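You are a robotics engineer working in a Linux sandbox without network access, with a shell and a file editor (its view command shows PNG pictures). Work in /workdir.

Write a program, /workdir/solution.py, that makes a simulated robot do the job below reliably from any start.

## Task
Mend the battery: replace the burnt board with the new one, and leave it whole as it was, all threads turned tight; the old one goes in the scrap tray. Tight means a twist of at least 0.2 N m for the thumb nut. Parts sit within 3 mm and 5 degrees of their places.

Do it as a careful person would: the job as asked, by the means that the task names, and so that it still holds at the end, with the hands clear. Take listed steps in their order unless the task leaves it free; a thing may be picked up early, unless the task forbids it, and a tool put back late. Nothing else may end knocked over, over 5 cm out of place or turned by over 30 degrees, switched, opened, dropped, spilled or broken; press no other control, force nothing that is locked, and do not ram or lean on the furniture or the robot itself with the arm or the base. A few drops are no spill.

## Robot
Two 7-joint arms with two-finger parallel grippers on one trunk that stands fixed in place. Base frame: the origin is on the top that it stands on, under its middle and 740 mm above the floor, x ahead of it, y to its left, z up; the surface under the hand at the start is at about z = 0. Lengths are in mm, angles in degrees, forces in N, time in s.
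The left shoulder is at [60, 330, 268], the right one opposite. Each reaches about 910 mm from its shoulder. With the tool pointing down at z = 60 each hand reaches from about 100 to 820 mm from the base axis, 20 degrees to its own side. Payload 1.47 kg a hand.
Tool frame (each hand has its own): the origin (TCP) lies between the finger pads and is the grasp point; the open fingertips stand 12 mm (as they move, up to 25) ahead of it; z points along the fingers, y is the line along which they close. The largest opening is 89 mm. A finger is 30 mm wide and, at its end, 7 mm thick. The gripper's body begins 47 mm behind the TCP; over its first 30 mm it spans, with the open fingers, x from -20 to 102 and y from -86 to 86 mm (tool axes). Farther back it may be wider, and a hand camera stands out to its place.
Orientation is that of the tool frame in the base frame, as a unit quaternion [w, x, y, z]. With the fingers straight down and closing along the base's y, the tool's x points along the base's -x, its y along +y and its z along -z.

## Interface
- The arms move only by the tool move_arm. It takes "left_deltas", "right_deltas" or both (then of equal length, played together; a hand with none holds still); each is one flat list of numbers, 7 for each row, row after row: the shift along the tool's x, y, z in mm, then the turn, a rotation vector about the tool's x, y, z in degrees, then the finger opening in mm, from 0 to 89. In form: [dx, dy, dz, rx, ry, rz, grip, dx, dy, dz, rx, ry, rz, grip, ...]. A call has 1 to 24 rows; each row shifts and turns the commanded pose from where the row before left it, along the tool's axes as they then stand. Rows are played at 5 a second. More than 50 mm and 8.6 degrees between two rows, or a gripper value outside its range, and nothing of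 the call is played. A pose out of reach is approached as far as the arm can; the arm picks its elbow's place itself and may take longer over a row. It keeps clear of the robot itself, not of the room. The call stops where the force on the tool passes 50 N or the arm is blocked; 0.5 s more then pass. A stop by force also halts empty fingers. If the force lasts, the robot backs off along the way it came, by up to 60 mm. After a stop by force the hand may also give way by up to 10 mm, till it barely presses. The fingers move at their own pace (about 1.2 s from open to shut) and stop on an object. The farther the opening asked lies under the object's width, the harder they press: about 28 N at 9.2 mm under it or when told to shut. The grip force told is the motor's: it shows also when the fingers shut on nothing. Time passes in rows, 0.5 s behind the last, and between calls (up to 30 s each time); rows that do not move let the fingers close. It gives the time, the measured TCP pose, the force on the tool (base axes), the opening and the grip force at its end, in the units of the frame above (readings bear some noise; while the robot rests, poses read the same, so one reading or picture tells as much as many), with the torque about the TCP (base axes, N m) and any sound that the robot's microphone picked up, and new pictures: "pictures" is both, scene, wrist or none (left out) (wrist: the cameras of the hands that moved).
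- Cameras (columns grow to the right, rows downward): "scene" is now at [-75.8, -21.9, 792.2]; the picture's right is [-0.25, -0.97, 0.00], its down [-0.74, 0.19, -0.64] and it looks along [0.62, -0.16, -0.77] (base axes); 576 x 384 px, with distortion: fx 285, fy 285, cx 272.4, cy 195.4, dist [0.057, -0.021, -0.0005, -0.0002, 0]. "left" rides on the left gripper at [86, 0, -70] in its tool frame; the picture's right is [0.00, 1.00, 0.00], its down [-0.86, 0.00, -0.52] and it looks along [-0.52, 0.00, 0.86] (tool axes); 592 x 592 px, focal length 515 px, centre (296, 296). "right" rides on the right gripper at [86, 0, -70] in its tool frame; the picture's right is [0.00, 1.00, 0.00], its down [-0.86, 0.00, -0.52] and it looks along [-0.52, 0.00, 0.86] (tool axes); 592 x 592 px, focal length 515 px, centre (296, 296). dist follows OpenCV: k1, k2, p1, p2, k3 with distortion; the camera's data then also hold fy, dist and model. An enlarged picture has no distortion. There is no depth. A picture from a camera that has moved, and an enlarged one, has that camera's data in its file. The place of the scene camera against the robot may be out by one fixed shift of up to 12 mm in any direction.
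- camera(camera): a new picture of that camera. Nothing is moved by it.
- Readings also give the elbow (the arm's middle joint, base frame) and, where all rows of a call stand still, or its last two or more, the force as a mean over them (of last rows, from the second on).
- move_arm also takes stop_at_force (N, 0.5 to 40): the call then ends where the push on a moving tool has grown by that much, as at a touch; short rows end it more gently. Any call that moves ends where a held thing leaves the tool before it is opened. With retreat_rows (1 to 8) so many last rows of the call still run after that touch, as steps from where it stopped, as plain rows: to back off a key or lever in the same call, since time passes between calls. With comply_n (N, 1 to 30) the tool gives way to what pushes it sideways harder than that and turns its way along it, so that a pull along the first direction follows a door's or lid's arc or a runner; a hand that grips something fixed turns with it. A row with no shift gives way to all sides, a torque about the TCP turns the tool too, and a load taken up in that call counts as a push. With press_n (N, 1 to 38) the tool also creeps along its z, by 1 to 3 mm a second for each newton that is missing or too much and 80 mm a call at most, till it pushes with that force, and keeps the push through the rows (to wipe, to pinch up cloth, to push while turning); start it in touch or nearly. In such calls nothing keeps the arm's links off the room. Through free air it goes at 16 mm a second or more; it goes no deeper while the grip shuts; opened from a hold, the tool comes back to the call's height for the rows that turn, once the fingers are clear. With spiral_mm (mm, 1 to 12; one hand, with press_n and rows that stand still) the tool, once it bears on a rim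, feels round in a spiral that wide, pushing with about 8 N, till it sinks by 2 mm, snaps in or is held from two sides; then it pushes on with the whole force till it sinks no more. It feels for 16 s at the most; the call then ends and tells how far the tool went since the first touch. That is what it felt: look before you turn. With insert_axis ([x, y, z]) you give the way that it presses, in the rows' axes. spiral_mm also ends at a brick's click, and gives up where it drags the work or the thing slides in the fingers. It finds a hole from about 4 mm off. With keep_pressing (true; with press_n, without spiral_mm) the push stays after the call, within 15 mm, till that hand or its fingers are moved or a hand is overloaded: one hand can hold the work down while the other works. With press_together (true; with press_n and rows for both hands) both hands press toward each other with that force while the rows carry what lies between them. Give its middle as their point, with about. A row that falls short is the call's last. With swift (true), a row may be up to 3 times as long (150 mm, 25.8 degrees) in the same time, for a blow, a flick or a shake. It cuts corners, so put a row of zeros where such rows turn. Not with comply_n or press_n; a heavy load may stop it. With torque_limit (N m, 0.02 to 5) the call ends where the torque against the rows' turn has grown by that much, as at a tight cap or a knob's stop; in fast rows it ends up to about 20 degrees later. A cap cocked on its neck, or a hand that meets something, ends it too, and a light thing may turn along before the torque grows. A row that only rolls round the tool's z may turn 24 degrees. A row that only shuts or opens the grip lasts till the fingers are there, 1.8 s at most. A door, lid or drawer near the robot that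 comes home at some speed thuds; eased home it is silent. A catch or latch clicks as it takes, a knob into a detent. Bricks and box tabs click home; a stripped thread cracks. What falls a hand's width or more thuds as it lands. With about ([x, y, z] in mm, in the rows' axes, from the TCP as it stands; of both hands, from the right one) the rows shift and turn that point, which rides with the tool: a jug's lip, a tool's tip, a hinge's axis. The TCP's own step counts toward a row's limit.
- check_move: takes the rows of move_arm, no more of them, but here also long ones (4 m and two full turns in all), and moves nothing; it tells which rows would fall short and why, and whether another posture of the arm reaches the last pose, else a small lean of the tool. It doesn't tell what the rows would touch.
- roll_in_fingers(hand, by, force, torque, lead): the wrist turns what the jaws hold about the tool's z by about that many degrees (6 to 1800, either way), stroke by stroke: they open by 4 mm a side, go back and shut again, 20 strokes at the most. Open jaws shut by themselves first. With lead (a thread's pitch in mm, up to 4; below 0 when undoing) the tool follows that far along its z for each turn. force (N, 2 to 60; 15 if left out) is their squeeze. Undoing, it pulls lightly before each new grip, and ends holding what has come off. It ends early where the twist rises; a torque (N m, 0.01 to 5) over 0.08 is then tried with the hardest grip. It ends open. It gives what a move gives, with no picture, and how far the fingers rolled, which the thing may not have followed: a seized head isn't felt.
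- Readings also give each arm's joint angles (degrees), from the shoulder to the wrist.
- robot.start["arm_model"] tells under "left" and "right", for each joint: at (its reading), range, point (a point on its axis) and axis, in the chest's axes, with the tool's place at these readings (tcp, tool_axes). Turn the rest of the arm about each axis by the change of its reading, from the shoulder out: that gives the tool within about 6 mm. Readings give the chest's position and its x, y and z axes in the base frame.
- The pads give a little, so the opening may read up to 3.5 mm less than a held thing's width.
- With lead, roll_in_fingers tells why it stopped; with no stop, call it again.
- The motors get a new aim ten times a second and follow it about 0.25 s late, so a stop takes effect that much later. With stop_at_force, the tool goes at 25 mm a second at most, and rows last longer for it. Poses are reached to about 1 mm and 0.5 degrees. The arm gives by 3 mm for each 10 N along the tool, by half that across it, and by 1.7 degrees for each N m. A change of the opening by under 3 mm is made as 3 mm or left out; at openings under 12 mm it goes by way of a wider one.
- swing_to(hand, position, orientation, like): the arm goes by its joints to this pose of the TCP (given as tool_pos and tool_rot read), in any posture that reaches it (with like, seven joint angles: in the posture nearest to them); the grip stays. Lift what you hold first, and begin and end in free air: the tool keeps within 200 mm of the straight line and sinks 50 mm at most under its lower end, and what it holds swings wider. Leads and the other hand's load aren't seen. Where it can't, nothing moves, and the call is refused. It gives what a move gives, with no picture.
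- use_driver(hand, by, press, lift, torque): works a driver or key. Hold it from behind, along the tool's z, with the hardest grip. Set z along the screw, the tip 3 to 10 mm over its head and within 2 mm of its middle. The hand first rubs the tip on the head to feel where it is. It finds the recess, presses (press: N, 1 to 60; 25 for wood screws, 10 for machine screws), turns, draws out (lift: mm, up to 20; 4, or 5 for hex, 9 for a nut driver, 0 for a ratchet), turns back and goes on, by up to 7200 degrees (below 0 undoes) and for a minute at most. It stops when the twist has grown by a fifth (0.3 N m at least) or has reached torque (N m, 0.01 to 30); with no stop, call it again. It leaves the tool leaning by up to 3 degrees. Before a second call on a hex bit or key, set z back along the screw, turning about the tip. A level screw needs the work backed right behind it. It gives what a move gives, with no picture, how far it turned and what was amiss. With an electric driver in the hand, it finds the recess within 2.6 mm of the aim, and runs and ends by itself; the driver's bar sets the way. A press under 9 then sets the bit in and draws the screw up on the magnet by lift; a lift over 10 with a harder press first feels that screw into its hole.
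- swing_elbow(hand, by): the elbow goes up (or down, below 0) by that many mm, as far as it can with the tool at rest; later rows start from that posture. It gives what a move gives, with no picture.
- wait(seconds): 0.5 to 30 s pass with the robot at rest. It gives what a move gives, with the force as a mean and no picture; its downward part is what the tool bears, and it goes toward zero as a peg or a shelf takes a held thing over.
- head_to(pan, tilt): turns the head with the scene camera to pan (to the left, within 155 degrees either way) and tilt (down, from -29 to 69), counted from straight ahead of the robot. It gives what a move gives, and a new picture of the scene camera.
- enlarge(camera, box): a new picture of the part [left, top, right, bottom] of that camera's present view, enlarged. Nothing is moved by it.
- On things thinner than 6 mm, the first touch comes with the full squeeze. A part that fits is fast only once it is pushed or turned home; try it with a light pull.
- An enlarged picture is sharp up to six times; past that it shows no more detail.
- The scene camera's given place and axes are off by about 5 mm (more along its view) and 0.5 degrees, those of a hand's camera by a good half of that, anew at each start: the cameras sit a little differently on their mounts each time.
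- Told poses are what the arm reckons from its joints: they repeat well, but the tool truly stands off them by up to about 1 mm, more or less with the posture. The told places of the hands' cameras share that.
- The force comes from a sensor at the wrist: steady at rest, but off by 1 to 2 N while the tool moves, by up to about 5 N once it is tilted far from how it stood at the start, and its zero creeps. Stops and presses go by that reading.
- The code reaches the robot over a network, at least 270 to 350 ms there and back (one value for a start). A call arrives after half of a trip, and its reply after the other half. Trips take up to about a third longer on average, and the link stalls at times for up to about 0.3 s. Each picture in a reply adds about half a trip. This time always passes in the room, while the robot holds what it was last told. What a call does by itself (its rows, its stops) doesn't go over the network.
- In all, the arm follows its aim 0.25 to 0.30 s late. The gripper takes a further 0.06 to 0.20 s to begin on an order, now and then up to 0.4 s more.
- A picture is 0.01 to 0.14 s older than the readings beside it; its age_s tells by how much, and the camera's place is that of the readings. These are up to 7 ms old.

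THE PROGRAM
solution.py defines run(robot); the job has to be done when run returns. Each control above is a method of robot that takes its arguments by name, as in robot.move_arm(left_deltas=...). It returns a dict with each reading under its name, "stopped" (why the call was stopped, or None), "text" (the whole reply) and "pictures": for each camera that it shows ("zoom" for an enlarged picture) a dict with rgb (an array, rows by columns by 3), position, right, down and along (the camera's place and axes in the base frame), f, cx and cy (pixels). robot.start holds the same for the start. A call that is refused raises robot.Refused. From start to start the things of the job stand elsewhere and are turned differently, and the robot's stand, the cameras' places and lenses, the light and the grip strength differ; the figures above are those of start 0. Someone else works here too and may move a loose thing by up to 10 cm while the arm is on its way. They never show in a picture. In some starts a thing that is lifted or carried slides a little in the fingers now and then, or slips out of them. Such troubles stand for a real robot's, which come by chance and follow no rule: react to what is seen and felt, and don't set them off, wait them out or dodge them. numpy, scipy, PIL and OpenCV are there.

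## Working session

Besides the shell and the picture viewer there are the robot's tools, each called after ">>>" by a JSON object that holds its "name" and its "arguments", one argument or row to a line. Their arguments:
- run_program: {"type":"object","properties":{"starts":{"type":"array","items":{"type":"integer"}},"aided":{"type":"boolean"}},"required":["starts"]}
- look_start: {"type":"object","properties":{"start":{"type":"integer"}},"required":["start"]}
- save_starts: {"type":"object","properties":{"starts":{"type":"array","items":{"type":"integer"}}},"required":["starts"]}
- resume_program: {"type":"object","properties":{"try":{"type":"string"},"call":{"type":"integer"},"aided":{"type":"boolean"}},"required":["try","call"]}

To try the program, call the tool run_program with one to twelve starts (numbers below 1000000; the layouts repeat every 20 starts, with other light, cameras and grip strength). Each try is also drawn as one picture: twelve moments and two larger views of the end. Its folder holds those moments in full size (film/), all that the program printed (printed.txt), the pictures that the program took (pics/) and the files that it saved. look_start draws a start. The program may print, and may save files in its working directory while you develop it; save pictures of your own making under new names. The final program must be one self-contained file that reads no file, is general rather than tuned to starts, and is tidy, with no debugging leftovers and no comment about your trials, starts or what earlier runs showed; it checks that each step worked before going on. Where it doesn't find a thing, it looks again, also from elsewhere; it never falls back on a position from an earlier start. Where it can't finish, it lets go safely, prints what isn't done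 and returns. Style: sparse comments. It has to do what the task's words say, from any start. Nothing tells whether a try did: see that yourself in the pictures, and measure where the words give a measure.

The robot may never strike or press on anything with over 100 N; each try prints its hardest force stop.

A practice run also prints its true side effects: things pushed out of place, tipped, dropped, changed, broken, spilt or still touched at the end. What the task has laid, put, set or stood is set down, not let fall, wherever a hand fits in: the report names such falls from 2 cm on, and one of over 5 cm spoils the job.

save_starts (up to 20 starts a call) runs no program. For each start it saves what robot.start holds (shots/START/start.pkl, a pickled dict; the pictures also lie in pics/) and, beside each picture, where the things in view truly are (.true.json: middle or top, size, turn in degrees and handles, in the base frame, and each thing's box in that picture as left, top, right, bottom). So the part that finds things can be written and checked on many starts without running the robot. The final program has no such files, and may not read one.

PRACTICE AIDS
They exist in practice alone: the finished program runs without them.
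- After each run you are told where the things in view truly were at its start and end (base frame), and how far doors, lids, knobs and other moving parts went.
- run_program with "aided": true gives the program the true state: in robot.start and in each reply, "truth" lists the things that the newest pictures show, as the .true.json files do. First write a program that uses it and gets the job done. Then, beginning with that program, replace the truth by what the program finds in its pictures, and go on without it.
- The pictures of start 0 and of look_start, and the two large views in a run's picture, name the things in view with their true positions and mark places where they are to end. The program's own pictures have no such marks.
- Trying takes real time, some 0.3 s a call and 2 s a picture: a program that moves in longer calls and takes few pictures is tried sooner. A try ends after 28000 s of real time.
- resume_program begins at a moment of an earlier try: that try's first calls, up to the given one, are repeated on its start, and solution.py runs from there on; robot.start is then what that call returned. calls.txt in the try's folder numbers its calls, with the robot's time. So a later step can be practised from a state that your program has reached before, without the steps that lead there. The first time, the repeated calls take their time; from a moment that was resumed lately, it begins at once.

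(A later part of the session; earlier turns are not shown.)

```bash
cd /workdir; cat dev/a_geom.py dev/b_arm.py dev/c_view.py
```

```text
"""Replace the burnt board of the scooter pack and close the pack again."""
import contextlib
import copy
import itertools
from collections import namedtuple
from functools import partial
from operator import itemgetter

import cv2
import numpy as np
from scipy import ndimage
from scipy.optimize import least_squares
from scipy.spatial.transform import Rotation

X, Y, Z = np.eye(3)
by_cost = itemgetter(0)


class Trouble(Exception):
    """A step cannot be finished."""


class Missing(Trouble):
    """A thing is not where it was thought to be."""

    def __init__(self, thing):
        super().__init__(f"the {thing.name} is not to be found")
        self.thing = thing


# ---------------------------------------------------------------- geometry

def pose(p=(0, 0, 0), turn=(0, 0, 0)):
    """Rigid transform from a shift in mm and a rotation vector in degrees."""
    T = np.eye(4)
    T[:3, :3] = Rotation.from_rotvec(np.array(turn, float), degrees=True).as_matrix()
    T[:3, 3] = p
    return T


def flat(x, y, z, yaw):
    return pose((x, y, z), (0, 0, yaw))


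def inv(T):
    return np.linalg.inv(T)


def apply(T, points):
    return np.asarray(points) @ T[:3, :3].T + T[:3, 3]


def raised(T, dz):
    return pose((0, 0, dz)) @ T


def backed(T, distance):
    return T @ pose((0, 0, -distance))


def at_height(T, z):
    return raised(T, z - T[2, 3])


def turn_of(T):
    return Rotation.from_matrix(T[:3, :3]).as_rotvec(degrees=True)


def yaw_of(T):
    return np.degrees(np.arctan2(T[1, 0], T[0, 0]))


def tilt_of(T):
    return np.degrees(np.arccos(min(1.0, abs(T[2, 2]))))


def wrap(angle):
    return (angle + 180) % 360 - 180


def norm(v):
    return np.linalg.norm(v, axis=-1)


def unit(v):
    return v / norm(v)[..., None]


def apart(A, B):
    """Distance and angle between two poses."""
    D = inv(A) @ B
    return norm(D[:3, 3]), norm(turn_of(D))


def line(A, B, step=40.0, turn=8.0):
    """Poses on the straight way from A (left out) to B."""
    spin = turn_of(inv(A) @ B)
    n = int(max(1, np.ceil(norm(B[:3, 3] - A[:3, 3]) / step), np.ceil(norm(spin) / turn)))
    poses = []
    for t in np.arange(1, n + 1) / n:
        T = A @ pose(turn=spin * t)
        T[:3, 3] = A[:3, 3] + t * (B[:3, 3] - A[:3, 3])
        poses.append(T)
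    return poses


def through(start, stations, step=40.0):
    return [T for A, B in zip([start] + stations, stations) if max(apart(A, B)) > 0.01 for T in line(A, B, step)]


def nearest(poses, T):
    return min(poses, key=lambda other: norm(other[:3, 3] - T[:3, 3]))


def lattice(xs, ys, zs):
    return np.array(list(itertools.product(xs, ys, zs)), float)
# ---------------------------------------------------------------- arms

TIP = 24.5  # fingertips ahead of the TCP at a narrow opening
FINGER_HALF = 15.0
WRIST_BACK, WRIST_OFFSET = 247.0, 76.0
REACH = (152.0, 643.0)  # from the shoulder to the wrist centre
ROLL_STEP = 23.9
WIDE = 89.0


def grip_pose(turn, height, lean=0.0):
    """Tool pose in a thing's frame, with the fingers' lowest edge at this height."""
    corner = FINGER_HALF * np.sin(np.radians(lean))
    return backed(pose(turn=(0, 0, turn)) @ pose((corner, 0, height + abs(corner)), (180, 0, 0))
                  @ pose(turn=(0, lean, 0)), TIP)


class Arm:
    """One arm. `tool` is its measured pose, `aim` the commanded one, `grip` how it holds `held`."""

    def __init__(self, robot, side):
        self.robot, self.side = robot, side
        self.sign = 1 if side == "left" else -1
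        self.shoulder = np.add(robot.start["chest position"], robot.start["arm_model"][side]["point"][0])
        self.mount = np.eye(4)
        self.held = self.grip = None
        self.read(robot.start)
        self.aim, self.opening = self.tool, WIDE

    def read(self, reply):
        w, x, y, z = reply[self.side + "_tool_rot"]
        self.tool = pose(reply[self.side + "_tool_pos"], Rotation.from_quat([x, y, z, w]).as_rotvec(degrees=True))
        self.force = np.array(reply[self.side + "_force"])
        self.twist = reply[self.side + "_moment"][2]
        self.gap = reply[self.side + "_finger_gap"]
        self.joints = reply[self.side + "_joint angles"]

    def check_hold(self):
        thing = self.held
        if thing:
            thing.pose = self.tool @ inv(self.grip.pose)
            if self.gap < self.grip.width - 4:
                self.held = None
                raise Missing(thing)

    def look(self):
        reply = self.robot.move_arm(**self.rows([self.aim], [self.opening]), pictures="wrist")
        self.read(reply)
        self.check_hold()
        return View(reply["pictures"][self.side], self)

    def outward(self, p, axis):
        v = p - WRIST_BACK * axis - self.shoulder
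        return unit(v - (v @ axis) * axis)

    def stretch(self, T):
        p, axis = T[:3, 3], T[:3, 2]
        return norm(p - WRIST_BACK * axis - WRIST_OFFSET * self.outward(p, axis) - self.shoulder)

    def roll(self, T):
        """Angle of the last joint about the tool's z, with the elbow up."""
        out = self.outward(T[:3, 3], T[:3, 2])
        return np.degrees(np.arctan2(np.cross(out, T[:3, 0]) @ T[:3, 2], out @ T[:3, 0]))

    def present_roll(self):
        joint = -self.sign * self.joints[6]
        return joint + wrap(self.roll(self.aim) - joint)

    def posed(self, p, roll, axis=-Z):
        p = np.asarray(p, float)
        out = self.outward(p, axis)
        T = pose(p)
        T[:3, :3] = np.column_stack([out, np.cross(axis, out), axis])
        return T @ pose(turn=(0, 0, roll))

    def sweep(self, start, roll, goal, bend):
        """Stations that keep the last joint within its range; with bend 1 they circle the shoulder."""
        a, b = start[:3, 3] - self.shoulder, goal[:3, 3] - self.shoulder
        bearing = np.arctan2(a[1], a[0])
        swing = np.radians(wrap(np.degrees(np.arctan2(b[1], b[0]) - bearing)))
        count = int(np.clip(max(norm(b - a) / 70, abs(self.roll(goal) - roll) / 32), 0, 7)) + 1
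        stations = []
        for t in np.arange(1, count + 1) / count:
            straight = a + t * (b - a)
            radius, angle = (1 - t) * norm(a[:2]) + t * norm(b[:2]), bearing + t * swing
            circling = np.array([radius * np.cos(angle), radius * np.sin(angle), straight[2]])
            stations.append(self.posed(self.shoulder + straight + bend * (circling - straight),
                                       (1 - t) * roll + t * self.roll(goal),
                                       unit((1 - t) * start[:3, 2] + t * goal[:3, 2])))
        return stations

    def rows(self, poses, openings):
        rows = []
        for last, T, opening in zip([self.aim] + poses, poses, openings):
            D = inv(last) @ T
            rows += [*D[:3, 3], *turn_of(D), opening]
        return {self.side + "_deltas": [round(float(v), 4) for v in rows]}

    def can_follow(self, stations):
        picks = np.unique(np.linspace(0, len(stations) - 1, 24).round().astype(int))
        try:
            reply = self.robot.check_move(**self.rows([stations[i] for i in picks], [self.opening] * 24))
        except self.robot.Refused:
            return False
        return "fall short" not in reply["text"]

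    def play(self, poses, openings=None, **options):
        """Follow the poses, one a row. Returns why the arm stopped early, or None."""
        openings = openings or [self.opening] * len(poses)
        for i in range(0, len(poses), 24):
            start, part = self.aim, poses[i:i + 24]
            reply = self.robot.move_arm(**self.rows(part, openings[i:]), **options)
            self.read(reply)
            self.aim, self.opening = part[-1], openings[i + len(part) - 1]
            stopped = reply["stopped"] or (apart(self.tool, self.aim)[0] > 12 and "it fell short")
            if stopped:
                on_line = "row's line" in stopped
                self.aim = nearest(through(start, part, 0.1), self.tool) if on_line else self.tool
            self.check_hold()
            if stopped:
                return stopped
        return None

    def follow(self, stations):
        """Pass the stations in free air and come to rest at the last. When stopped, back off."""
        poses = [self.aim] + through(self.aim, stations)
        stopped = self.play(poses[1:] + stations[-1:])
        if stopped:
            reached = np.argmin([sum(apart(T, self.tool)) for T in poses])
            self.play(through(self.aim, poses[max(0, reached - 2):max(1, reached)][::-1]))
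            raise Trouble(f"the {self.side} arm was stopped ({stopped})")

    def settle(self, T):
        """Come to rest at T, and make up for what the joints lag behind."""
        self.follow([T])
        for _ in range(3):
            shift, turn = apart(self.tool, T)
            if shift > 0.5 or turn > 0.4:
                self.follow([T @ inv(self.tool) @ self.aim])

    def feel(self, T, step=1.5, force=4):
        """Move to T in short rows. Returns whether a touch ended it."""
        return bool(self.play(line(self.aim, T, step), stop_at_force=force))

    def rest(self, rows=2):
        self.play([self.aim] * rows)

    def fingers(self, opening):
        self.opening = opening
        self.rest(1)


# ---------------------------------------------------------------- pictures

def ramp(value, low, high):
    return np.clip((value - low) / (high - low), 0, 1)


class View:
    """One picture with its camera, its colour classes and what the fingers hide."""

    def __init__(self, picture, arm=None):
        self.told = pose(picture["position"])
        self.told[:3, :3] = Rotation.from_matrix(
            np.column_stack([picture[k] for k in ("right", "down", "along")])).as_matrix()
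        self.arm = arm
        if arm:
            self.tool, self.gap = arm.tool, arm.gap
        self.focal = np.array([picture["f"], picture.get("fy", picture["f"])])
        self.middle = np.array([picture["cx"], picture["cy"]]) - 0.5
        self.dist = picture.get("dist", np.zeros(5))
        self.rgb = cv2.GaussianBlur(np.float32(picture["rgb"]), (0, 0), 0.6)
        self.layers = self.classify()
        self.layers["covered"] = np.zeros(self.rgb.shape[:2], np.float32)

    def classify(self):
        r, g, b = np.moveaxis(self.rgb, 2, 0) + 4
        top, low = np.maximum(np.maximum(r, g), b), np.minimum(np.minimum(r, g), b)
        green = ramp((g - np.maximum(r, (r + 3 * b) / 4)) / top, 0.08, 0.16) * ramp(top, 30, 45)
        level = np.median(g[green > 0.9]) if (green > 0.9).mean() > 0.03 else 115.0
        plain = 1 - ramp((top - low) / top, 0.2, 0.32)
        return {
            "green": green,
            "yellow": ramp((np.minimum(r, g) - b) / top, 0.12, 0.25) * ramp(g / r, 0.55, 0.65) * ramp(r / g, 0.85, 0.95),
            "blue": ramp((b - g) / top, 0.06, 0.16) * ramp((b - r) / top, 0.1, 0.2),
            "red": ramp((r - g) / top, 0.3, 0.45) * ramp((b - g) / top, -0.16, -0.1),
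            "grey": plain * ramp(g / level, 0.8, 1.0),
            "light": g / level,
            "warm": cv2.morphologyEx(((r + g) / 2 - b) / level, cv2.MORPH_CLOSE, np.ones((5, 5))),
            "bluish": (b - g) / level,
            "reddish": (r - g) / level,
        }

    @property
    def camera(self):
        return self.told @ self.arm.mount if self.arm else self.told

    def project(self, points):
        p = apply(inv(self.camera), points)
        xy = p[..., :2] / np.maximum(p[..., 2:], 1.0)
        rr = np.minimum((xy ** 2).sum(-1, keepdims=True), 2.0)
        return xy * (1 + self.dist[0] * rr + self.dist[1] * rr ** 2) * self.focal + self.middle

    def behind(self, points, window=False):
        """This view without what the body spanned by the points covers, or only what shows in that window."""
        if apply(inv(self.camera), points)[:, 2].min() < 10:
            return self
        outline = cv2.convexHull(np.int32(self.project(points)))
        covered = np.full_like(self.layers["covered"], window)
        cv2.fillConvexPoly(covered, outline, float(not window))
        cv2.polylines(covered, [outline], True, 1.0, 8)
        view = copy.copy(self)
        view.layers = dict(self.layers, covered=np.maximum(covered, self.layers["covered"]))
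        return view

    def in_sight(self, points, margin=2):
        pixels = self.project(points)
        seen = (pixels >= margin).all(-1) & (pixels <= np.array(self.rgb.shape[1::-1]) - 1 - margin).all(-1)
        seen &= self.read("covered", pixels) < 0.5
        if self.arm:
            eye = apply(inv(self.tool), self.camera[:3, 3])
            ray = apply(inv(self.tool), points) - eye
            ahead, across = np.maximum(ray[..., 2], 1e-3), np.maximum(-ray[..., 0], 1e-3)
            enters = (eye[0] - FINGER_HALF - 3) / across
            leaves = np.minimum(np.minimum((eye[0] + FINGER_HALF + 3) / across, (TIP + 1 - eye[2]) / ahead), 1)
            seen &= (leaves < enters) | (abs(eye[1] + leaves * ray[..., 1]) < self.gap / 2 - 2)
        return seen

    def read(self, layer, pixels):
        if layer.startswith("not "):
            return 1 - self.read(layer[4:], pixels)
        return ndimage.map_coordinates(self.layers[layer], [pixels[..., 1], pixels[..., 0]], order=1, mode="nearest")
```

```bash
cd /workdir; cat dev/d_shapes.py dev/e_bench.py
```

```text
# ---------------------------------------------------------------- shapes

# A patch is a level set of points that should show one colour. A rim is an edge across which a
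# layer of the picture falls; where its side wall is in view it is sought `drop` lower, or not at all.
Patch = namedtuple("Patch", "colour weight points")
Rim = namedtuple("Rim", "layer drop points normals")
Shape = namedtuple("Shape", "symmetry patches rims")


def patch(colour, weight, xs, ys, z):
    return Patch(colour, weight, lattice(xs, ys, [z]))


def rectangle(x, y, length, width, z, step=4.0):
    points, normals = [], []
    for normal, along, out, span in ((X, Y, length, width), (Y, X, width, length)):
        for sign, t in itertools.product((-1, 1), np.linspace(-0.45, 0.45, max(2, int(span / step)))):
            points.append((x, y, z) + sign * normal * out / 2 + along * span * t)
            normals.append(sign * normal)
    return np.array(points), np.array(normals)


def circle(x, y, radius, z, count, hole=False):
    angles = np.arange(count) * 2 * np.pi / count
    spokes = np.column_stack([np.cos(angles), np.sin(angles), np.zeros(count)])
    return (x, y, z) + radius * spokes, -spokes if hole else spokes


def border(colour, weight, length, width, z, step):
    return Patch(colour, weight, rectangle(0, 0, length, width, z, step)[0])


def shifted(rims, offset):
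    return [rim._replace(points=rim.points + offset) for rim in rims]


PACK_TOP, HATCH_TOP, STUD_TOP, BOARD_SEAT, TRAY_FLOOR = 68.0, 72.0, 80.0, 50.0, 4.0
BAY_X, STUDS_X = 30.0, (-40.0, 100.0)
BAY_MOUTH = lattice((BAY_X - 51, BAY_X + 51), (-29, 29), [PACK_TOP])
LEAFLET_SLOPE = np.tan(np.radians(30))

NUT = Shape(0, [
    Patch("yellow", 2, circle(0, 0, 8.5, 15, 12)[0]),
    Patch("not yellow", 1, circle(0, 0, 24, 8, 16)[0]),
], [
    Rim("warm", None, *circle(0, 0, 12.3, 15, 48)),
    Rim("light", 0, *circle(0, 0, 3.2, 15, 24, hole=True)),
])
HELD_NUT = NUT._replace(rims=[Rim("warm", 0, *circle(0, 0, 12.0, 15, 48)), NUT.rims[1]])
HATCH = Shape(180, [
    border("grey", 2, 160, 66, 4, 12),
    patch("grey", 1, (-50, -40, 40, 50), (-18, 0, 18), 4),
    border("not grey", 3, 180, 85, 2, 12),
], [
    Rim("light", None, *rectangle(0, 0, 170.3, 76.3, 4)),
    Rim("light", 0, *circle(-70, 0, 3.9, 4, 16, hole=True)),
    Rim("light", 0, *circle(70, 0, 3.9, 4, 16, hole=True)),
])
BOARD = Shape(360, [
    border("blue", 2, 86, 44, 2, 10),
    patch("yellow", 1, (38, 42), (7, 13, 19), 8),
    border("not blue", 2, 112, 68, 0, 10),
], [
    Rim("bluish", 2, *rectangle(0, 0, 96, 52, 2, 2.5)),
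    Rim("bluish", 0, *circle(-40, 16, 2.6, 2, 10, hole=True)),
    Rim("bluish", 0, *circle(40, -8, 2.6, 2, 10, hole=True)),
])
NEW_BOARD = BOARD._replace(patches=BOARD.patches + [
    patch("grey", 0.7, (-10, 0, 10), (-5.2, -1.7, 1.7, 5.2), 16), border("not red", 0.7, 124, 80, 0, 20)])
BURNT_BOARD = BOARD._replace(patches=BOARD.patches + [patch("not grey", 0.7, (-10, 0, 10), (-5.2, 1.7, 5.2), 16)])
TRAY = Shape(180, [
    border("red", 2, 146, 96, 28, 12),
    border("not red", 1, 182, 132, 15, 12),
], [
    Rim("reddish", None, *rectangle(0, 0, 160, 110, 29)),
])
PACK = Shape(360, [], [
    Rim("warm", 0, *rectangle(-94.2, 0, 58.8, 50.6, PACK_TOP, 2.5)),
    Rim("reddish", None, *rectangle(0, 0, 259.8, 89.8, PACK_TOP)),
])
CLOSED_PACK = Shape(360, [
    patch("yellow", 2, (-113, -93, -73), (-17, 0, 17), PACK_TOP),
    patch("not yellow", 1, (-113, -93, -73), (-37, 37), PACK_TOP),
    patch("yellow", 1, np.add.outer(STUDS_X, (-6, 6)).ravel(), (-6, 6), 87),
    patch("grey", 2, np.arange(-15, 80, 15), (-28, -18, 18, 28), HATCH_TOP),
    border("green", 2, 380, 220, 0, 30),
], PACK.rims + shifted(HATCH.rims[:1], (BAY_X, 0, PACK_TOP))
   + [rim for x in STUDS_X for rim in shifted(NUT.rims, (x, 0, HATCH_TOP))])
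OPEN_PACK = Shape(360, [], PACK.rims + [Rim("warm", 0, *rectangle(BAY_X + 54, 0, 6.4, 40.3, PACK_TOP, 2.0))])
LEAFLET = Shape(360, [
    patch("green", 3, np.arange(-200, 201, 25), (-108, -125), 0),
    patch("green", 2, (-240, -222, 222, 240), (-105, -90, -70), 0),
    patch("grey", 2, np.arange(-200, 201, 25), [-96 + 12 * LEAFLET_SLOPE], 12),
    patch("not green", 1, np.arange(-195, 196, 65), [-96 + 45 * LEAFLET_SLOPE], 45),
    patch("not green", 2, np.arange(-195, 196, 65), [-96 + 245 * LEAFLET_SLOPE], 245),
    patch("yellow", 1, (-175, -168, -38, -30), [-96 + 76 * LEAFLET_SLOPE], 76),
    patch("yellow", 0.5, (87, 97), [-96 + 58 * LEAFLET_SLOPE], 58),
], [])


# ---------------------------------------------------------------- finding and measuring

def evidence(views, colour, points):
    """+1 where the points show this colour, -1 where they don't, 0 where no view has them."""
    seen = [view.in_sight(points) for view in views]
    votes = np.array([(2 * view.read(colour, view.project(points)) - 1) * s for view, s in zip(views, seen)])
    mean = votes.sum(0) / np.maximum(np.sum(seen, axis=0), 1)
    mat = {"green": 1, "not green": -1}.get(colour, 0)
    return np.where((mat * votes).max(0) > 0.8, mat, mean)  # mat that one view shows may be hidden in the others


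def likeness(shape, views, T):
    return np.average([evidence(views, p.colour, apply(T, p.points)).mean() for p in shape.patches],
                      weights=[p.weight for p in shape.patches])


def search(shape, views, centre, radius, z=0.0, step=4.0, within=None, yaws=None):
    """The most likely level pose at height z around centre, and its likeness from -1 to 1."""
    pad = int(max(norm(p.points[:, :2]).max() for p in shape.patches) / step) + 2
    inner = 2 * int(radius / step) + 1
    axis = (np.arange(inner + 2 * pad) - pad - inner // 2) * step
    grid = np.stack(np.meshgrid(centre[0] + axis, centre[1] + axis, [z], indexing="ij"), -1)[:, :, 0]
    maps = [np.float32(evidence(views, p.colour, grid + Z * p.points[0, 2]) * p.weight / len(p.points))
            for p in shape.patches]
    barred = 0 if within is None else 100 * ~within(grid[pad:-pad, pad:-pad])
    best, turn = (-np.inf, None), min(10.0, np.degrees(2.0 / pad))
    for yaw in np.arange(*(yaws or (0, max(shape.symmetry, 1))), turn):
        total = np.zeros((inner, inner), np.float32)
        for votes, p in zip(maps, shape.patches):
            for i, j, _ in np.rint(apply(flat(0, 0, 0, yaw), p.points) / step).astype(int) + pad:
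                total += votes[i:i + inner, j:j + inner]
        total = cv2.GaussianBlur(total, (0, 0), 0.7) - barred
        i, j = np.unravel_index(total.argmax(), total.shape)
        if total[i, j] > best[0]:
            best = total[i, j], flat(*grid[i + pad, j + pad], yaw)
    return best[1], likeness(shape, views, best[1])


def edge_points(view, T, rim, reach):
    """Rim points, the pixels where they are seen, the direction across the edge, and how many were due."""
    facing = ((apply(inv(T), view.camera[:3, 3]) - rim.points) * rim.normals).sum(1) > 0
    points = rim.points - np.outer(facing, Z) * (rim.drop or 0)
    due = view.in_sight(apply(T, points), reach + 2) & view.in_sight(apply(T, points + 1.5 * rim.normals))
    if rim.drop is None:
        due &= ~facing
    points, normals = points[due], rim.normals[due]
    pixels = view.project(apply(T, points))
    across = unit(view.project(apply(T, points + 0.1 * np.cross(Z, normals))) - pixels)[:, ::-1] * (1, -1)
    across *= np.sign(((view.project(apply(T, points + 0.1 * normals)) - pixels) * across).sum(1))[:, None]
    offsets = np.arange(-reach - 2, reach + 2.1, 0.5)
    profile = view.read(rim.layer, pixels[:, None] + offsets[:, None] * across[:, None])
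    fall, offsets = profile[:, :-4] - profile[:, 4:], offsets[2:-2]
    peak = (fall * (1 - 0.4 * (offsets / (reach + 1)) ** 2))[:, 2:-2].argmax(1) + 2
    near = peak[:, None] + np.arange(-2, 3)
    top = np.take_along_axis(fall, near, 1)
    weights = np.maximum(top - top.min(1, keepdims=True), 1e-6)
    found = pixels + across * ((weights * offsets[near]).sum(1) / weights.sum(1))[:, None]
    clear = (top[:, 2] > 0.08) & (top[:, 2] >= top[:, [0, 4]].max(1))
    return points[clear], found[clear], across[clear], len(points)


def fit(shape, views, start, play, reaches=(12, 7, 4, 3), mount_play=None):
    """Refine a pose on the edges. Returns it with the share of edge points that agree.

    play is how far the pose may be off: mm along and degrees about its x, y, z.
    With mount_play the mounting of the views' hand camera is refined as well.
    """
    scale = np.array([*play, *(mount_play or ())], float)
    arm = views[0].arm
    mount = arm and arm.mount

    def placed(x):
        change = x * scale
        if mount_play:
            arm.mount = mount @ pose(change[6:9], change[9:])
        return start @ pose(change[:3], change[3:6])

    def misses(x):
        T = placed(x)
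        return np.concatenate([((view.project(apply(T, points)) - found) * across).sum(1)
                               for view, points, found, across in matches])

    def cost(x):
        miss = misses(x)
        return np.concatenate([np.sign(miss) * np.sqrt(np.log1p((miss / width) ** 2)), x])

    x = np.zeros(len(scale))
    for reach in reaches:
        matches, due, width = [], 0, reach / 4
        for view in views:
            points, found, across, counts = zip(*[edge_points(view, placed(x), rim, reach) for rim in shape.rims])
            matches.append((view, np.vstack(points), np.vstack(found), np.vstack(across)))
            due += sum(counts)
        x = least_squares(cost, x, max_nfev=12).x
    return placed(x), (abs(misses(x)) < 1.5).sum() / max(due, 20)


# ---------------------------------------------------------------- the bench and what is on it

Grip = namedtuple("Grip", "cost pose width opening")
NUT_GRIPS = [Grip(0, grip_pose(turn, 2.5), 25.2, 36.0) for turn in range(0, 360, 30)]
HATCH_GRIPS = [Grip(0, grip_pose(turn, 6), 11.9, 28.0) for turn in (0, 180)]
BOARD_GRIPS = [Grip(max(lean / 15, -lean / 8) + cost, grip_pose(turn, 4, lean), width, width + 7)
               for turn, width, cost in ((0, 18.0, 0), (180, 18.0, 0), (90, 29.0, 2), (270, 29.0, 2))
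               for lean in (0, -15, 15, -25, 25, 35, 45)]

HAND = np.vstack([lattice((-20, 20), (-50, 50), [-25]), lattice((-20, 20), (-86, 86), (-47, -77)),
                  lattice((50, 75, 102), (-35, 0, 35), (-47, -80, -110))]
                 + [circle(0, 0, 48, z, 8)[0] for z in range(-77, -300, -40)])
FINGERS = lattice((-FINGER_HALF, FINGER_HALF), (-60, -30, 0, 30, 60), [TIP])
CELL = 10.0
GROUND = lattice(np.arange(-300, 1200, CELL), np.arange(-900, 900, CELL), [0]).reshape(150, 180, 3)


def on_ground(values, points):
    return ndimage.map_coordinates(np.float32(values), np.moveaxis((points - GROUND[0, 0])[..., :2] / CELL, -1, 0), order=1)


class Thing:
    def __init__(self, name, shape, size, grips=(), held_shape=None):
        self.name, self.shape, self.grips = name, shape, grips
        self.held_shape = held_shape or shape
        self.half = np.array(size) / 2
        self.hull = lattice(np.linspace(-1, 1, 5), (-1, 0, 1), (0, 2)) * self.half
        self.pose = None
        self.fitters = []  # the arms that may handle it in the pack

    def distance(self, points):
        excess = abs(apply(inv(self.pose), points) - Z * self.half[2]) - self.half
        return norm(np.maximum(excess, 0)) + np.minimum(excess.max(-1), 0)

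    def adopt(self, T):
        """Take a measured pose; of the poses that look alike, the one nearest to the last."""
        if self.pose is not None:
            change, symmetry = wrap(yaw_of(self.pose) - yaw_of(T)), self.shape.symmetry
            T = T @ pose(turn=(0, 0, round(change / symmetry) * symmetry if symmetry else change))
        self.pose = T


class Leaflet(Thing):
    def distance(self, points):
        x, y, z = np.moveaxis(apply(inv(self.pose), points), -1, 0)
        front = (z * LEAFLET_SLOPE - self.half[1] - y) / np.hypot(1, LEAFLET_SLOPE)
        return np.max([front, abs(x) - self.half[0], y - self.half[1], z - 2 * self.half[2]], axis=0) - 10


class Goal(namedtuple("Goal", "cost base local")):
    """A place for a thing, in the frame of its base; without a base it is on the bench."""

    @property
    def pose(self):
        return self.base.pose @ self.local if self.base else self.local


class Bench:
    def __init__(self, arms):
        self.arms = arms
        self.pack = Thing("pack", CLOSED_PACK, (280, 104, STUD_TOP))
        self.tray = Thing("scrap tray", TRAY, (160, 110, 30))
        self.leaflet = Leaflet("leaflet", LEAFLET, (420, 193, 265))
        self.hatch = Thing("hatch", HATCH, (170, 76, 21), HATCH_GRIPS)
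        self.nuts = [Thing("thumb nut", NUT, (26, 26, 15), NUT_GRIPS, HELD_NUT) for _ in STUDS_X]
        self.old = Thing("burnt board", BURNT_BOARD, (96, 52, 16), BOARD_GRIPS)
        self.new = Thing("new board", NEW_BOARD, (96, 52, 16), BOARD_GRIPS)
        self.things = [self.pack, self.tray, self.leaflet, self.hatch, self.old, self.new] + self.nuts
        self.free = np.zeros(GROUND.shape[:2], bool)
        self.extent = ~self.free
        self.back = np.inf

    def map(self, views):
        """Note the bare mat, its extent, and its back edge, where the bench's frame stands."""
        self.free |= evidence(views, "green", GROUND) > 0.8
        parts = ndimage.label(ndimage.binary_opening(self.free))[0]
        mat = np.isin(parts, parts[(self.pack.distance(GROUND) < 120) & (parts > 0)])
        outline = cv2.convexHull(np.int32(np.argwhere(mat.T)))
        self.extent = ndimage.binary_dilation(cv2.fillConvexPoly(np.uint8(mat), outline, 1), iterations=4)
        self.back = apply(inv(self.pack.pose), GROUND[mat])[:, 1].max()

    def could_hold(self, thing, points):
        return (on_ground(self.extent, points) > 0.5) & (self.to_robot(points) > thing.half[1] - 40)

    def likely_yaws(self, thing):
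        """The leaflet faces the front of the bench; other things may lie any way round."""
        return (yaw_of(self.pack.pose) - 50, yaw_of(self.pack.pose) + 50) if thing is self.leaflet else None

    def to_back(self, points):
        return self.back - apply(inv(self.pack.pose), points)[..., 1]

    def to_things(self, points, without=None):
        return np.min([t.distance(points) for t in self.things if t is not without and t.pose is not None], axis=0)

    def to_robot(self, points):
        posts = [np.zeros(2)] + [arm.shoulder[:2] for arm in self.arms]
        return np.min([norm(points[..., :2] - post) - 65 for post in posts], axis=0)

    def room(self, points, without=None):
        return min(points[..., 2].min(), self.to_things(points, without).min(), self.to_back(points).min())

    def level_under(self, thing):
        """Height of the surface that a thing lies on."""
        x, y, z = apply(inv(self.pack.pose), thing.pose[:3, 3])
        if abs(x) < 135 and abs(y) < 50:
            return min((BOARD_SEAT, PACK_TOP, HATCH_TOP, STUD_TOP), key=lambda level: abs(level - z))
        in_tray = thing is not self.tray and self.tray.distance(at_height(thing.pose, 15)[:3, 3]) < -5
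        return TRAY_FLOOR if in_tray else 0.0

    def spots(self, thing, count=400):
        """Bare places on the mat for a thing; the roomy ones near the pack cost least."""
        spare = np.min([self.to_things(GROUND + 5 * Z, thing), self.to_robot(GROUND) - 10,
                        CELL * ndimage.distance_transform_edt(self.free) + 5], axis=0)
        cells = GROUND[::2, ::2][spare[::2, ::2] > thing.half[1] + 15]
        found = []
        for yaw in yaw_of(self.pack.pose) + np.arange(0, 360, 30 if thing.shape.symmetry else 90):
            least = on_ground(spare, cells[:, None] + apply(flat(0, 0, 0, yaw), thing.hull)).min(1)
            costs = norm(cells - self.pack.pose[:3, 3]) / 150 + np.maximum(0, 50 - least) / 25
            found += [(cost, p, yaw) for cost, p in zip(costs[least > 15], cells[least > 15])]
        return [Goal(cost, None, flat(*p, yaw)) for cost, p, yaw in sorted(found, key=by_cost)[:count]]

    def occupied(self, thing, T, view):
        points = apply(T, lattice(np.linspace(-1, 1, 9), np.linspace(-1, 1, 5), [0]) * (thing.half + 10))
        return (evidence([view], "green", points) < -0.5).sum() > 4

    def block(self, T):
        self.free &= norm(GROUND - T[:3, 3]) > 30

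    def strain(self, arm, T, thing=None):
        """How awkward a tool pose is for the arm; infinite where it is out of the question."""
        stretch, roll = arm.stretch(T), abs(arm.roll(T))
        if not REACH[0] < stretch < REACH[1] or roll > 168:
            return np.inf
        hand = apply(T, HAND)
        room = self.room(hand, thing)
        to_mast = norm(np.linspace(arm.shoulder, backed(T, WRIST_BACK)[:3, 3], 20)[:, :2]).min()
        if room < 6 or to_mast < 70:
            return np.inf
        return (max(0, 190 - stretch, stretch - 610) + max(0, roll - 130) + 2 * max(0, 25 - room)
                + max(0, 30 - self.to_robot(hand).min()) + max(0, 130 - to_mast)) / 15

    def routes(self, arm, start, roll, goal, load=None, grip=None):
        """Ways from start to goal that keep the hand and its load off everything known, the lowest first."""
        body = np.vstack([HAND, FINGERS] + ([apply(inv(grip.pose), load.hull)] if load else []))
        margin = min(20, *[self.room(apply(T, body), load) - 1 for T in (start, goal)])
        least = min(REACH[0], arm.stretch(start) - 5)
        low, high = sorted((start[2, 3], goal[2, 3]))
        for z in sorted({max(low, z) for z in (min(high, 150), 150, 210, 270, 350, high)}):
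            above = [at_height(T, max(z, T[2, 3])) for T in (start, goal)]
            for bend in (0.5, 0, 1):
                stations = [above[0]] + arm.sweep(above[0], roll, above[1], bend) + [goal]
                poses = through(start, stations) or [goal]
                points = np.array([apply(T, body) for T in poses])
                if (all(least < arm.stretch(T) < REACH[1] for T in poses) and self.room(points, load) > margin
                        and (not load or self.to_robot(points[:, -len(load.hull):]).min() > 5)):
                    yield stations
```

```bash
cd /workdir; cat dev/f_handle.py
```

```text
# ---------------------------------------------------------------- handling

HOVER, LIFT = 70.0, 55.0
TRIES = 8
LOOSE, LEVEL = (6, 6, 4, 4, 4, 6), (6, 6, 0.3, 0.1, 0.1, 6)
IN_FINGERS = (4, 1, 3, 1, 5, 1)  # along and about the axes of the tool
CHANGE_COST, RELAY_COST = 1.0, 6.0
NUDGES = [np.zeros(3)] + [radius * np.array([np.cos(angle), np.sin(angle), 0]) for radius in (1.4, 2.7)
                          for angle in np.radians((0, 180, 60, 240, 120, 300))]
Way = namedtuple("Way", "cost arm grip goal goals")


class Handler:
    """Finds, takes, carries and sets down the loose things."""

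    def __init__(self, robot):
        self.robot = robot
        self.arms = [Arm(robot, "left"), Arm(robot, "right")]
        self.bench = Bench(self.arms)
        self.workers, self.active = self.arms, None

    # ---- moving

    def travel(self, arm, goal, onward=()):
        """Go to a pose from which the arm can also follow the onward stations. Returns whether it went."""
        routes = self.bench.routes(arm, arm.aim, arm.present_roll(), goal, arm.held, arm.grip)
        for stations in itertools.islice(routes, 0, 8, 2):
            if arm.can_follow(stations + list(onward)):
                arm.follow(stations)
                return True
        return False

    def use(self, arm):
        """Take the other arm out of this one's way."""
        if arm is self.active:
            return
        idle = self.arms[arm is self.arms[0]]
        if idle in self.workers:
            places = [apply(flat(*idle.shoulder, bearing), (250, 0, 310)) for bearing in (-40, -15, 15, 40)]
        else:
            heading = unit((idle.aim[:3, 3] - idle.shoulder) * (1, 1, 0))
            places = [idle.shoulder + radius * heading + 280 * Z for radius in (210, 260)]
        for p in places:
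            if self.travel(idle, idle.posed(p, np.clip(idle.present_roll(), -140, 140))):
                self.active = arm
                return
        raise Trouble(f"the {idle.side} arm can't be taken out of the way")

    # ---- looking

    def overview(self, point):
        x, y = point[:2]
        reply = self.robot.head_to(pan=float(np.degrees(np.arctan2(y, x + 90))),
                                   tilt=float(min(68, np.degrees(np.arctan2(780, np.hypot(x + 90, y))))))
        return View(reply["pictures"]["scene"])

    def look_round(self, arm):
        """Pictures to all sides from above where the hand is."""
        p, views = at_height(arm.aim, max(arm.aim[2, 3], 370))[:3, 3], []
        for roll in np.array((135, 45, -45, -135)) * np.sign(arm.present_roll() or 1):
            stations = arm.sweep(arm.aim, arm.present_roll(), arm.posed(p, roll), 0)
            if arm.can_follow(stations):
                arm.follow(stations)
                views.append(self.past_load(arm, arm.look()))
        return views

    def past_load(self, arm, view):
        return view.behind(apply(arm.held.pose, arm.held.hull)) if arm.held else view

    def without_twins(self, thing, view):
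        for other in self.bench.things:
            if other is not thing and other.pose is not None and other.grips is thing.grips and thing.grips:
                view = view.behind(apply(other.pose, other.hull))
        return view

    def sight(self, thing, view, radius=45, levels=None):
        """Measure a thing near its last place in a hand camera's view. Returns whether it was seen."""
        view, found = self.without_twins(thing, view), []
        for z in levels or [self.bench.level_under(thing)]:
            rough, like = search(thing.shape, [view], thing.pose[:2, 3], radius, z, max(2.5, radius / 60))
            if like < 0.25:
                continue
            clear = view.behind(apply(self.bench.pack.pose, BAY_MOUTH), True) if z == BOARD_SEAT else view
            for play, doubt in ((LEVEL, 0), (LOOSE, 0.15)):
                T, agree = fit(thing.shape, [clear], rough, play, (16, 10, 6, 4, 3))
                log("   sight", thing.name, z, "like %.2f" % like, show(T), "%.2f" % agree)  # dbg
                found.append((min(agree - doubt, likeness(thing.shape, [view], T) + 0.25), T))
        quality, T = max(found, key=lambda f: f[0], default=(0, None))
        log("   seen", thing.name, "%.2f" % quality, T is not None and show(T))  # dbg
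        if quality > 0.55:
            thing.adopt(T)
        return quality > 0.55

    def spot(self, thing, views, least=0.55):
        """Place a thing roughly, anywhere on the bench. Returns whether it was seen."""
        views = [self.without_twins(thing, view) for view in views]
        step = min(8.0, max(4.0, thing.half[1] / 6))
        within, yaws = partial(self.bench.could_hold, thing), self.bench.likely_yaws(thing)
        T, like = max((search(thing.shape, some, (420, 0), 640, 0.0, step, within, yaws)
                       for some in [views] + [[view] for view in views[:-1] if thing.shape.rims]),
                      key=lambda f: f[1])
        log("   spot", thing.name, "%.2f" % like, show(T))  # dbg
        if like > least:
            thing.adopt(T)
        return like > least

    def find(self, thing):
        """Look for a thing that has been moved or has fallen: from above, then from everywhere."""
        arm = self.active
        levels = [0.0] + [BOARD_SEAT, PACK_TOP] * bool(thing.grips)
        if not arm.held:
            arm.opening = WIDE
        arm.follow([raised(arm.aim, 40)])
        last = thing.pose[:3, 3]
        for z, turn in ((240, 0), (240, 120), (240, -120), (380, 0)):
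            roll = np.clip(wrap(arm.present_roll() + turn), -140, 140)
            if not self.travel(arm, arm.posed([*last[:2], z], roll)) and turn:
                continue
            if self.sight(thing, self.past_load(arm, arm.look()), 220, levels):
                return
        if self.spot(thing, [self.overview(last)]):
            return
        views = [view for hand in self.arms for view in self.look_round(hand)]
        if not self.spot(thing, views + [self.overview(last)]):
            raise Missing(thing)

    def check_pack(self, view, shape=PACK):
        T, agree = fit(shape, [view], self.bench.pack.pose, (0.7, 0.7, 0.2, 0.05, 0.05, 0.3), (7, 4, 3))
        log("   pack", show(T), "%.2f" % agree)  # dbg
        if agree > 0.6:
            self.bench.pack.pose = flat(*T[:2, 3], 0, yaw_of(T))

    def check_grip(self, arm, view):
        """Measure how the held thing sits in the fingers."""
        thing, view = arm.held, copy.copy(view)
        view.gap = max(view.gap, 2 * thing.half[1] + 10) if not thing.shape.symmetry else view.gap
        frame = flat(0, 0, 0, yaw_of(arm.grip.pose))
        rims = [rim._replace(points=apply(inv(frame), rim.points), normals=apply(inv(frame), rim.normals))
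                for rim in thing.held_shape.rims]
        found = []
        for slide in ((0, 0, 0), (4, 0, 0), (-4, 0, 0), (0, 0, -4), (0, -8, 0), (0, 8, 0)):
            start = arm.tool @ pose((slide[0], 0, -slide[2])) @ inv(arm.grip.pose) @ frame @ pose(turn=(0, slide[1], 0))
            found.append(fit(Shape(0, [], rims), [view], start, IN_FINGERS, (16, 10, 6, 4, 3)))
            if found[-1][1] > 0.75:
                break
        T, agree = max(found, key=lambda f: f[1])
        log("   in hand", thing.name, (inv(frame) @ arm.grip.pose @ inv(arm.tool) @ T)[:3, 3], turn_of(inv(frame) @ arm.grip.pose @ inv(arm.tool) @ T), "%.2f" % agree, len(found), show(T @ inv(frame)))  # dbg
        if agree > 0.5:
            thing.pose = T @ inv(frame)
            arm.grip = arm.grip._replace(pose=inv(thing.pose) @ arm.tool)

    # ---- planning

    def effort(self, arm, thing, grip, place):
        T = place @ grip.pose
        strain = self.bench.strain(arm, T, thing)
        return strain if np.isinf(strain) else max(strain, self.bench.strain(arm, backed(T, HOVER), thing))

    def ranked(self, arm, thing, grip, goals, keep):
        """The goals that are easiest with this grip, as (cost, goal)."""
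        best = []
        for goal in sorted(goals, key=by_cost):
            if len(best) == keep and goal.cost >= best[-1][0]:
                break
            cost = goal.cost + self.effort(arm, thing, grip, goal.pose)
            if np.isfinite(cost):
                best = sorted(best + [(cost, goal)], key=by_cost)[:keep]
        return best

    def holds(self, thing, in_pack):
        return [(grip.cost + CHANGE_COST * (arm is not self.active), arm, grip)
                for arm in (thing.fitters if in_pack else self.workers) for grip in thing.grips]

    def ways(self, thing, goals):
        pack, ways = self.bench.pack, []
        if goals:
            for cost, arm, grip in self.holds(thing, goals[0].base is pack or pack.distance(thing.pose[:3, 3]) < 0):
                cost += self.effort(arm, thing, grip, thing.pose)
                if np.isfinite(cost):
                    ways += [Way(cost + more, arm, grip, goal, goals)
                             for more, goal in self.ranked(arm, thing, grip, goals, 2)]
        return sorted(ways, key=by_cost)

    def stopovers(self, thing, goals):
        """Spots on the mat from which a new grip brings the thing to one of the goals."""
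        ends = sorted(((cost + more, arm, grip) for cost, arm, grip in self.holds(thing, goals[0].base is self.bench.pack)
                       for more, _ in self.ranked(arm, thing, grip, goals, 1)), key=by_cost)[:4]
        spots = [spot._replace(cost=spot.cost + RELAY_COST + min(
            (cost + self.effort(arm, thing, grip, spot.pose) for cost, arm, grip in ends), default=np.inf))
            for spot in self.bench.spots(thing)]
        return sorted((spot for spot in spots if np.isfinite(spot.cost)), key=by_cost)[:150]

    def choices(self, thing, goals):
        """The ways to try in turn: the easy direct ones, then the others and those with a stopover."""
        ways = self.ways(thing, goals)
        easy = [way for way in ways if way.cost < RELAY_COST + 2]
        yield easy
        relays = self.ways(thing, self.stopovers(thing, goals)) if goals and goals[0].base else []
        yield sorted(ways[len(easy):] + relays, key=by_cost)

    def approach(self, thing, goals):
        """Choose a way that the arm can follow to its end, and go above the thing."""
        for ways in self.choices(thing, goals):
            for arm in dict.fromkeys(way.arm for way in ways):
                for way in [way for way in ways if way.arm is arm][:20]:
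                    if self.start_on(thing, way):
                        return way
        raise Trouble(f"no hand can bring the {thing.name} to its place")

    def start_on(self, thing, way):
        arm, first, last = way.arm, thing.pose @ way.grip.pose, way.goal.pose @ way.grip.pose
        carried = next(self.bench.routes(arm, raised(first, LIFT), arm.roll(first), backed(last, HOVER),
                                         thing, way.grip), None)
        log("   way", thing.name, arm.side, "%.1f" % way.cost, "grip %.0f/%.0f" % (yaw_of(way.grip.pose), tilt_of(way.grip.pose) * np.sign(way.grip.pose[2, 0])), show(way.goal.pose), "rolls %.0f %.0f stretch %.0f %.0f" % (arm.roll(first), arm.roll(last), arm.stretch(first), arm.stretch(last)), "z", carried and int(carried[1][2, 3]))  # dbg
        if carried is None:
            return False
        self.use(arm)
        arm.opening = 60.0
        return self.travel(arm, backed(first, HOVER), [first] + carried + [last])

    # ---- taking and setting down

    def take(self, thing, goals):
        for _ in range(TRIES):
            way = self.approach(thing, goals)
            arm, grip, expected = way.arm, way.grip, thing.pose
            if not self.sight(thing, arm.look()):
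                raise Missing(thing)
            shift, turn = apart(expected, thing.pose)
            if shift < 15 and turn < 8:
                break
        T = thing.pose @ grip.pose
        arm.opening = grip.opening
        arm.settle(backed(T, 36))
        T = backed(arm.aim, -36)
        blocked = arm.feel(T, 4, 8)
        if not blocked:
            arm.fingers(max(0, grip.width - 12))
        if blocked or abs(arm.gap - grip.width) > 2.5:
            arm.fingers(grip.opening)
            arm.follow([backed(arm.aim, HOVER)])
            raise Missing(thing)
        arm.held, arm.grip = thing, grip
        if arm.feel(raised(T, 20), 4, 12):
            arm.feel(T)
            self.let_go(arm)
            raise Missing(thing)
        arm.follow([raised(T, LIFT)])
        return way

    def let_go(self, arm):
        arm.held = None
        arm.fingers(arm.grip.opening)
        arm.follow([backed(arm.aim, HOVER)])

    def bring_over(self, arm, goals):
        """Carry the held thing above the easiest goal, and measure both there."""
        thing, bench = arm.held, self.bench
        for _ in range(TRIES):
            for _, goal in self.ranked(arm, thing, arm.grip, goals, 12):
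                T = goal.pose @ arm.grip.pose
                if self.travel(arm, backed(T, HOVER), [T]):
                    break
            else:
                return None
            view, expected = arm.look(), goal.pose
            self.check_grip(arm, view)
            view = self.past_load(arm, view)
            if goal.base is bench.pack:
                self.check_pack(view, OPEN_PACK if thing is bench.new else PACK)
            elif goal.base and not self.sight(goal.base, view):
                self.find(goal.base)
                continue
            elif not goal.base and bench.occupied(thing, goal.pose, view):
                log("   OCCUPIED", show(goal.pose))  # dbg
                goals = [other for other in goals if apart(other.pose, goal.pose)[0] > 50]
                continue
            if apart(expected, goal.pose)[0] < 20:
                return goal
        return None

    def put(self, arm, goals):
        """Set the held thing down at a goal. Returns whether it is seen to lie there."""
        thing, goal = arm.held, self.bring_over(arm, goals)
        if goal is None:
            return False
        exact = goal.base is self.bench.pack
        for shift in NUDGES[:7 if exact else 1]:
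            T = goal.pose @ pose(shift) @ arm.grip.pose
            gap = 30 if goal.base else 12
            arm.settle(raised(T, gap))
            arm.feel(raised(arm.aim, -gap - 3))
            height = thing.pose[2, 3] - goal.pose[2, 3]
            log("   put", thing.name, shift, "height %.2f" % height)  # dbg
            if height < (2.0 if exact else 5.0):
                break
            arm.follow([raised(T, 30)])
            self.check_grip(arm, arm.look())
        else:
            arm.follow([raised(arm.aim, 40)])
            self.bench.block(goal.pose)
            return False
        self.let_go(arm)
        arm.fingers(60.0)
        view = arm.look()
        if not self.sight(thing, view):
            raise Missing(thing)
        if exact:
            self.check_pack(view, OPEN_PACK if thing is self.bench.new else PACK)
        elif goal.base and not self.sight(goal.base, view):
            self.find(goal.base)
        shift, turn = apart(goal.pose, thing.pose)
        return shift < 2.2 and turn < 2.5 if exact else shift < 15 or not goal.base

    def carry(self, thing, goals=None, setter=None):
        """Bring a thing to one of the goals, or else aside, whatever happens to it on the way."""
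        for _ in range(TRIES):
            try:
                final = goals or self.bench.spots(thing)
                arm, targets = next((arm for arm in self.arms if arm.held is thing), None), final
                if not arm:
                    way = self.take(thing, final)
                    arm, targets = way.arm, way.goals
                if targets is not final:
                    self.put(arm, targets)
                elif (setter or self.put)(arm, targets):
                    return
                if arm.held and goals:
                    self.put(arm, self.bench.spots(thing))
            except Missing as missing:
                log("   MISSING", missing.thing.name)  # dbg
                self.find(missing.thing)
        raise Trouble(f"the {thing.name} doesn't stay in the fingers or doesn't go to its place")
```

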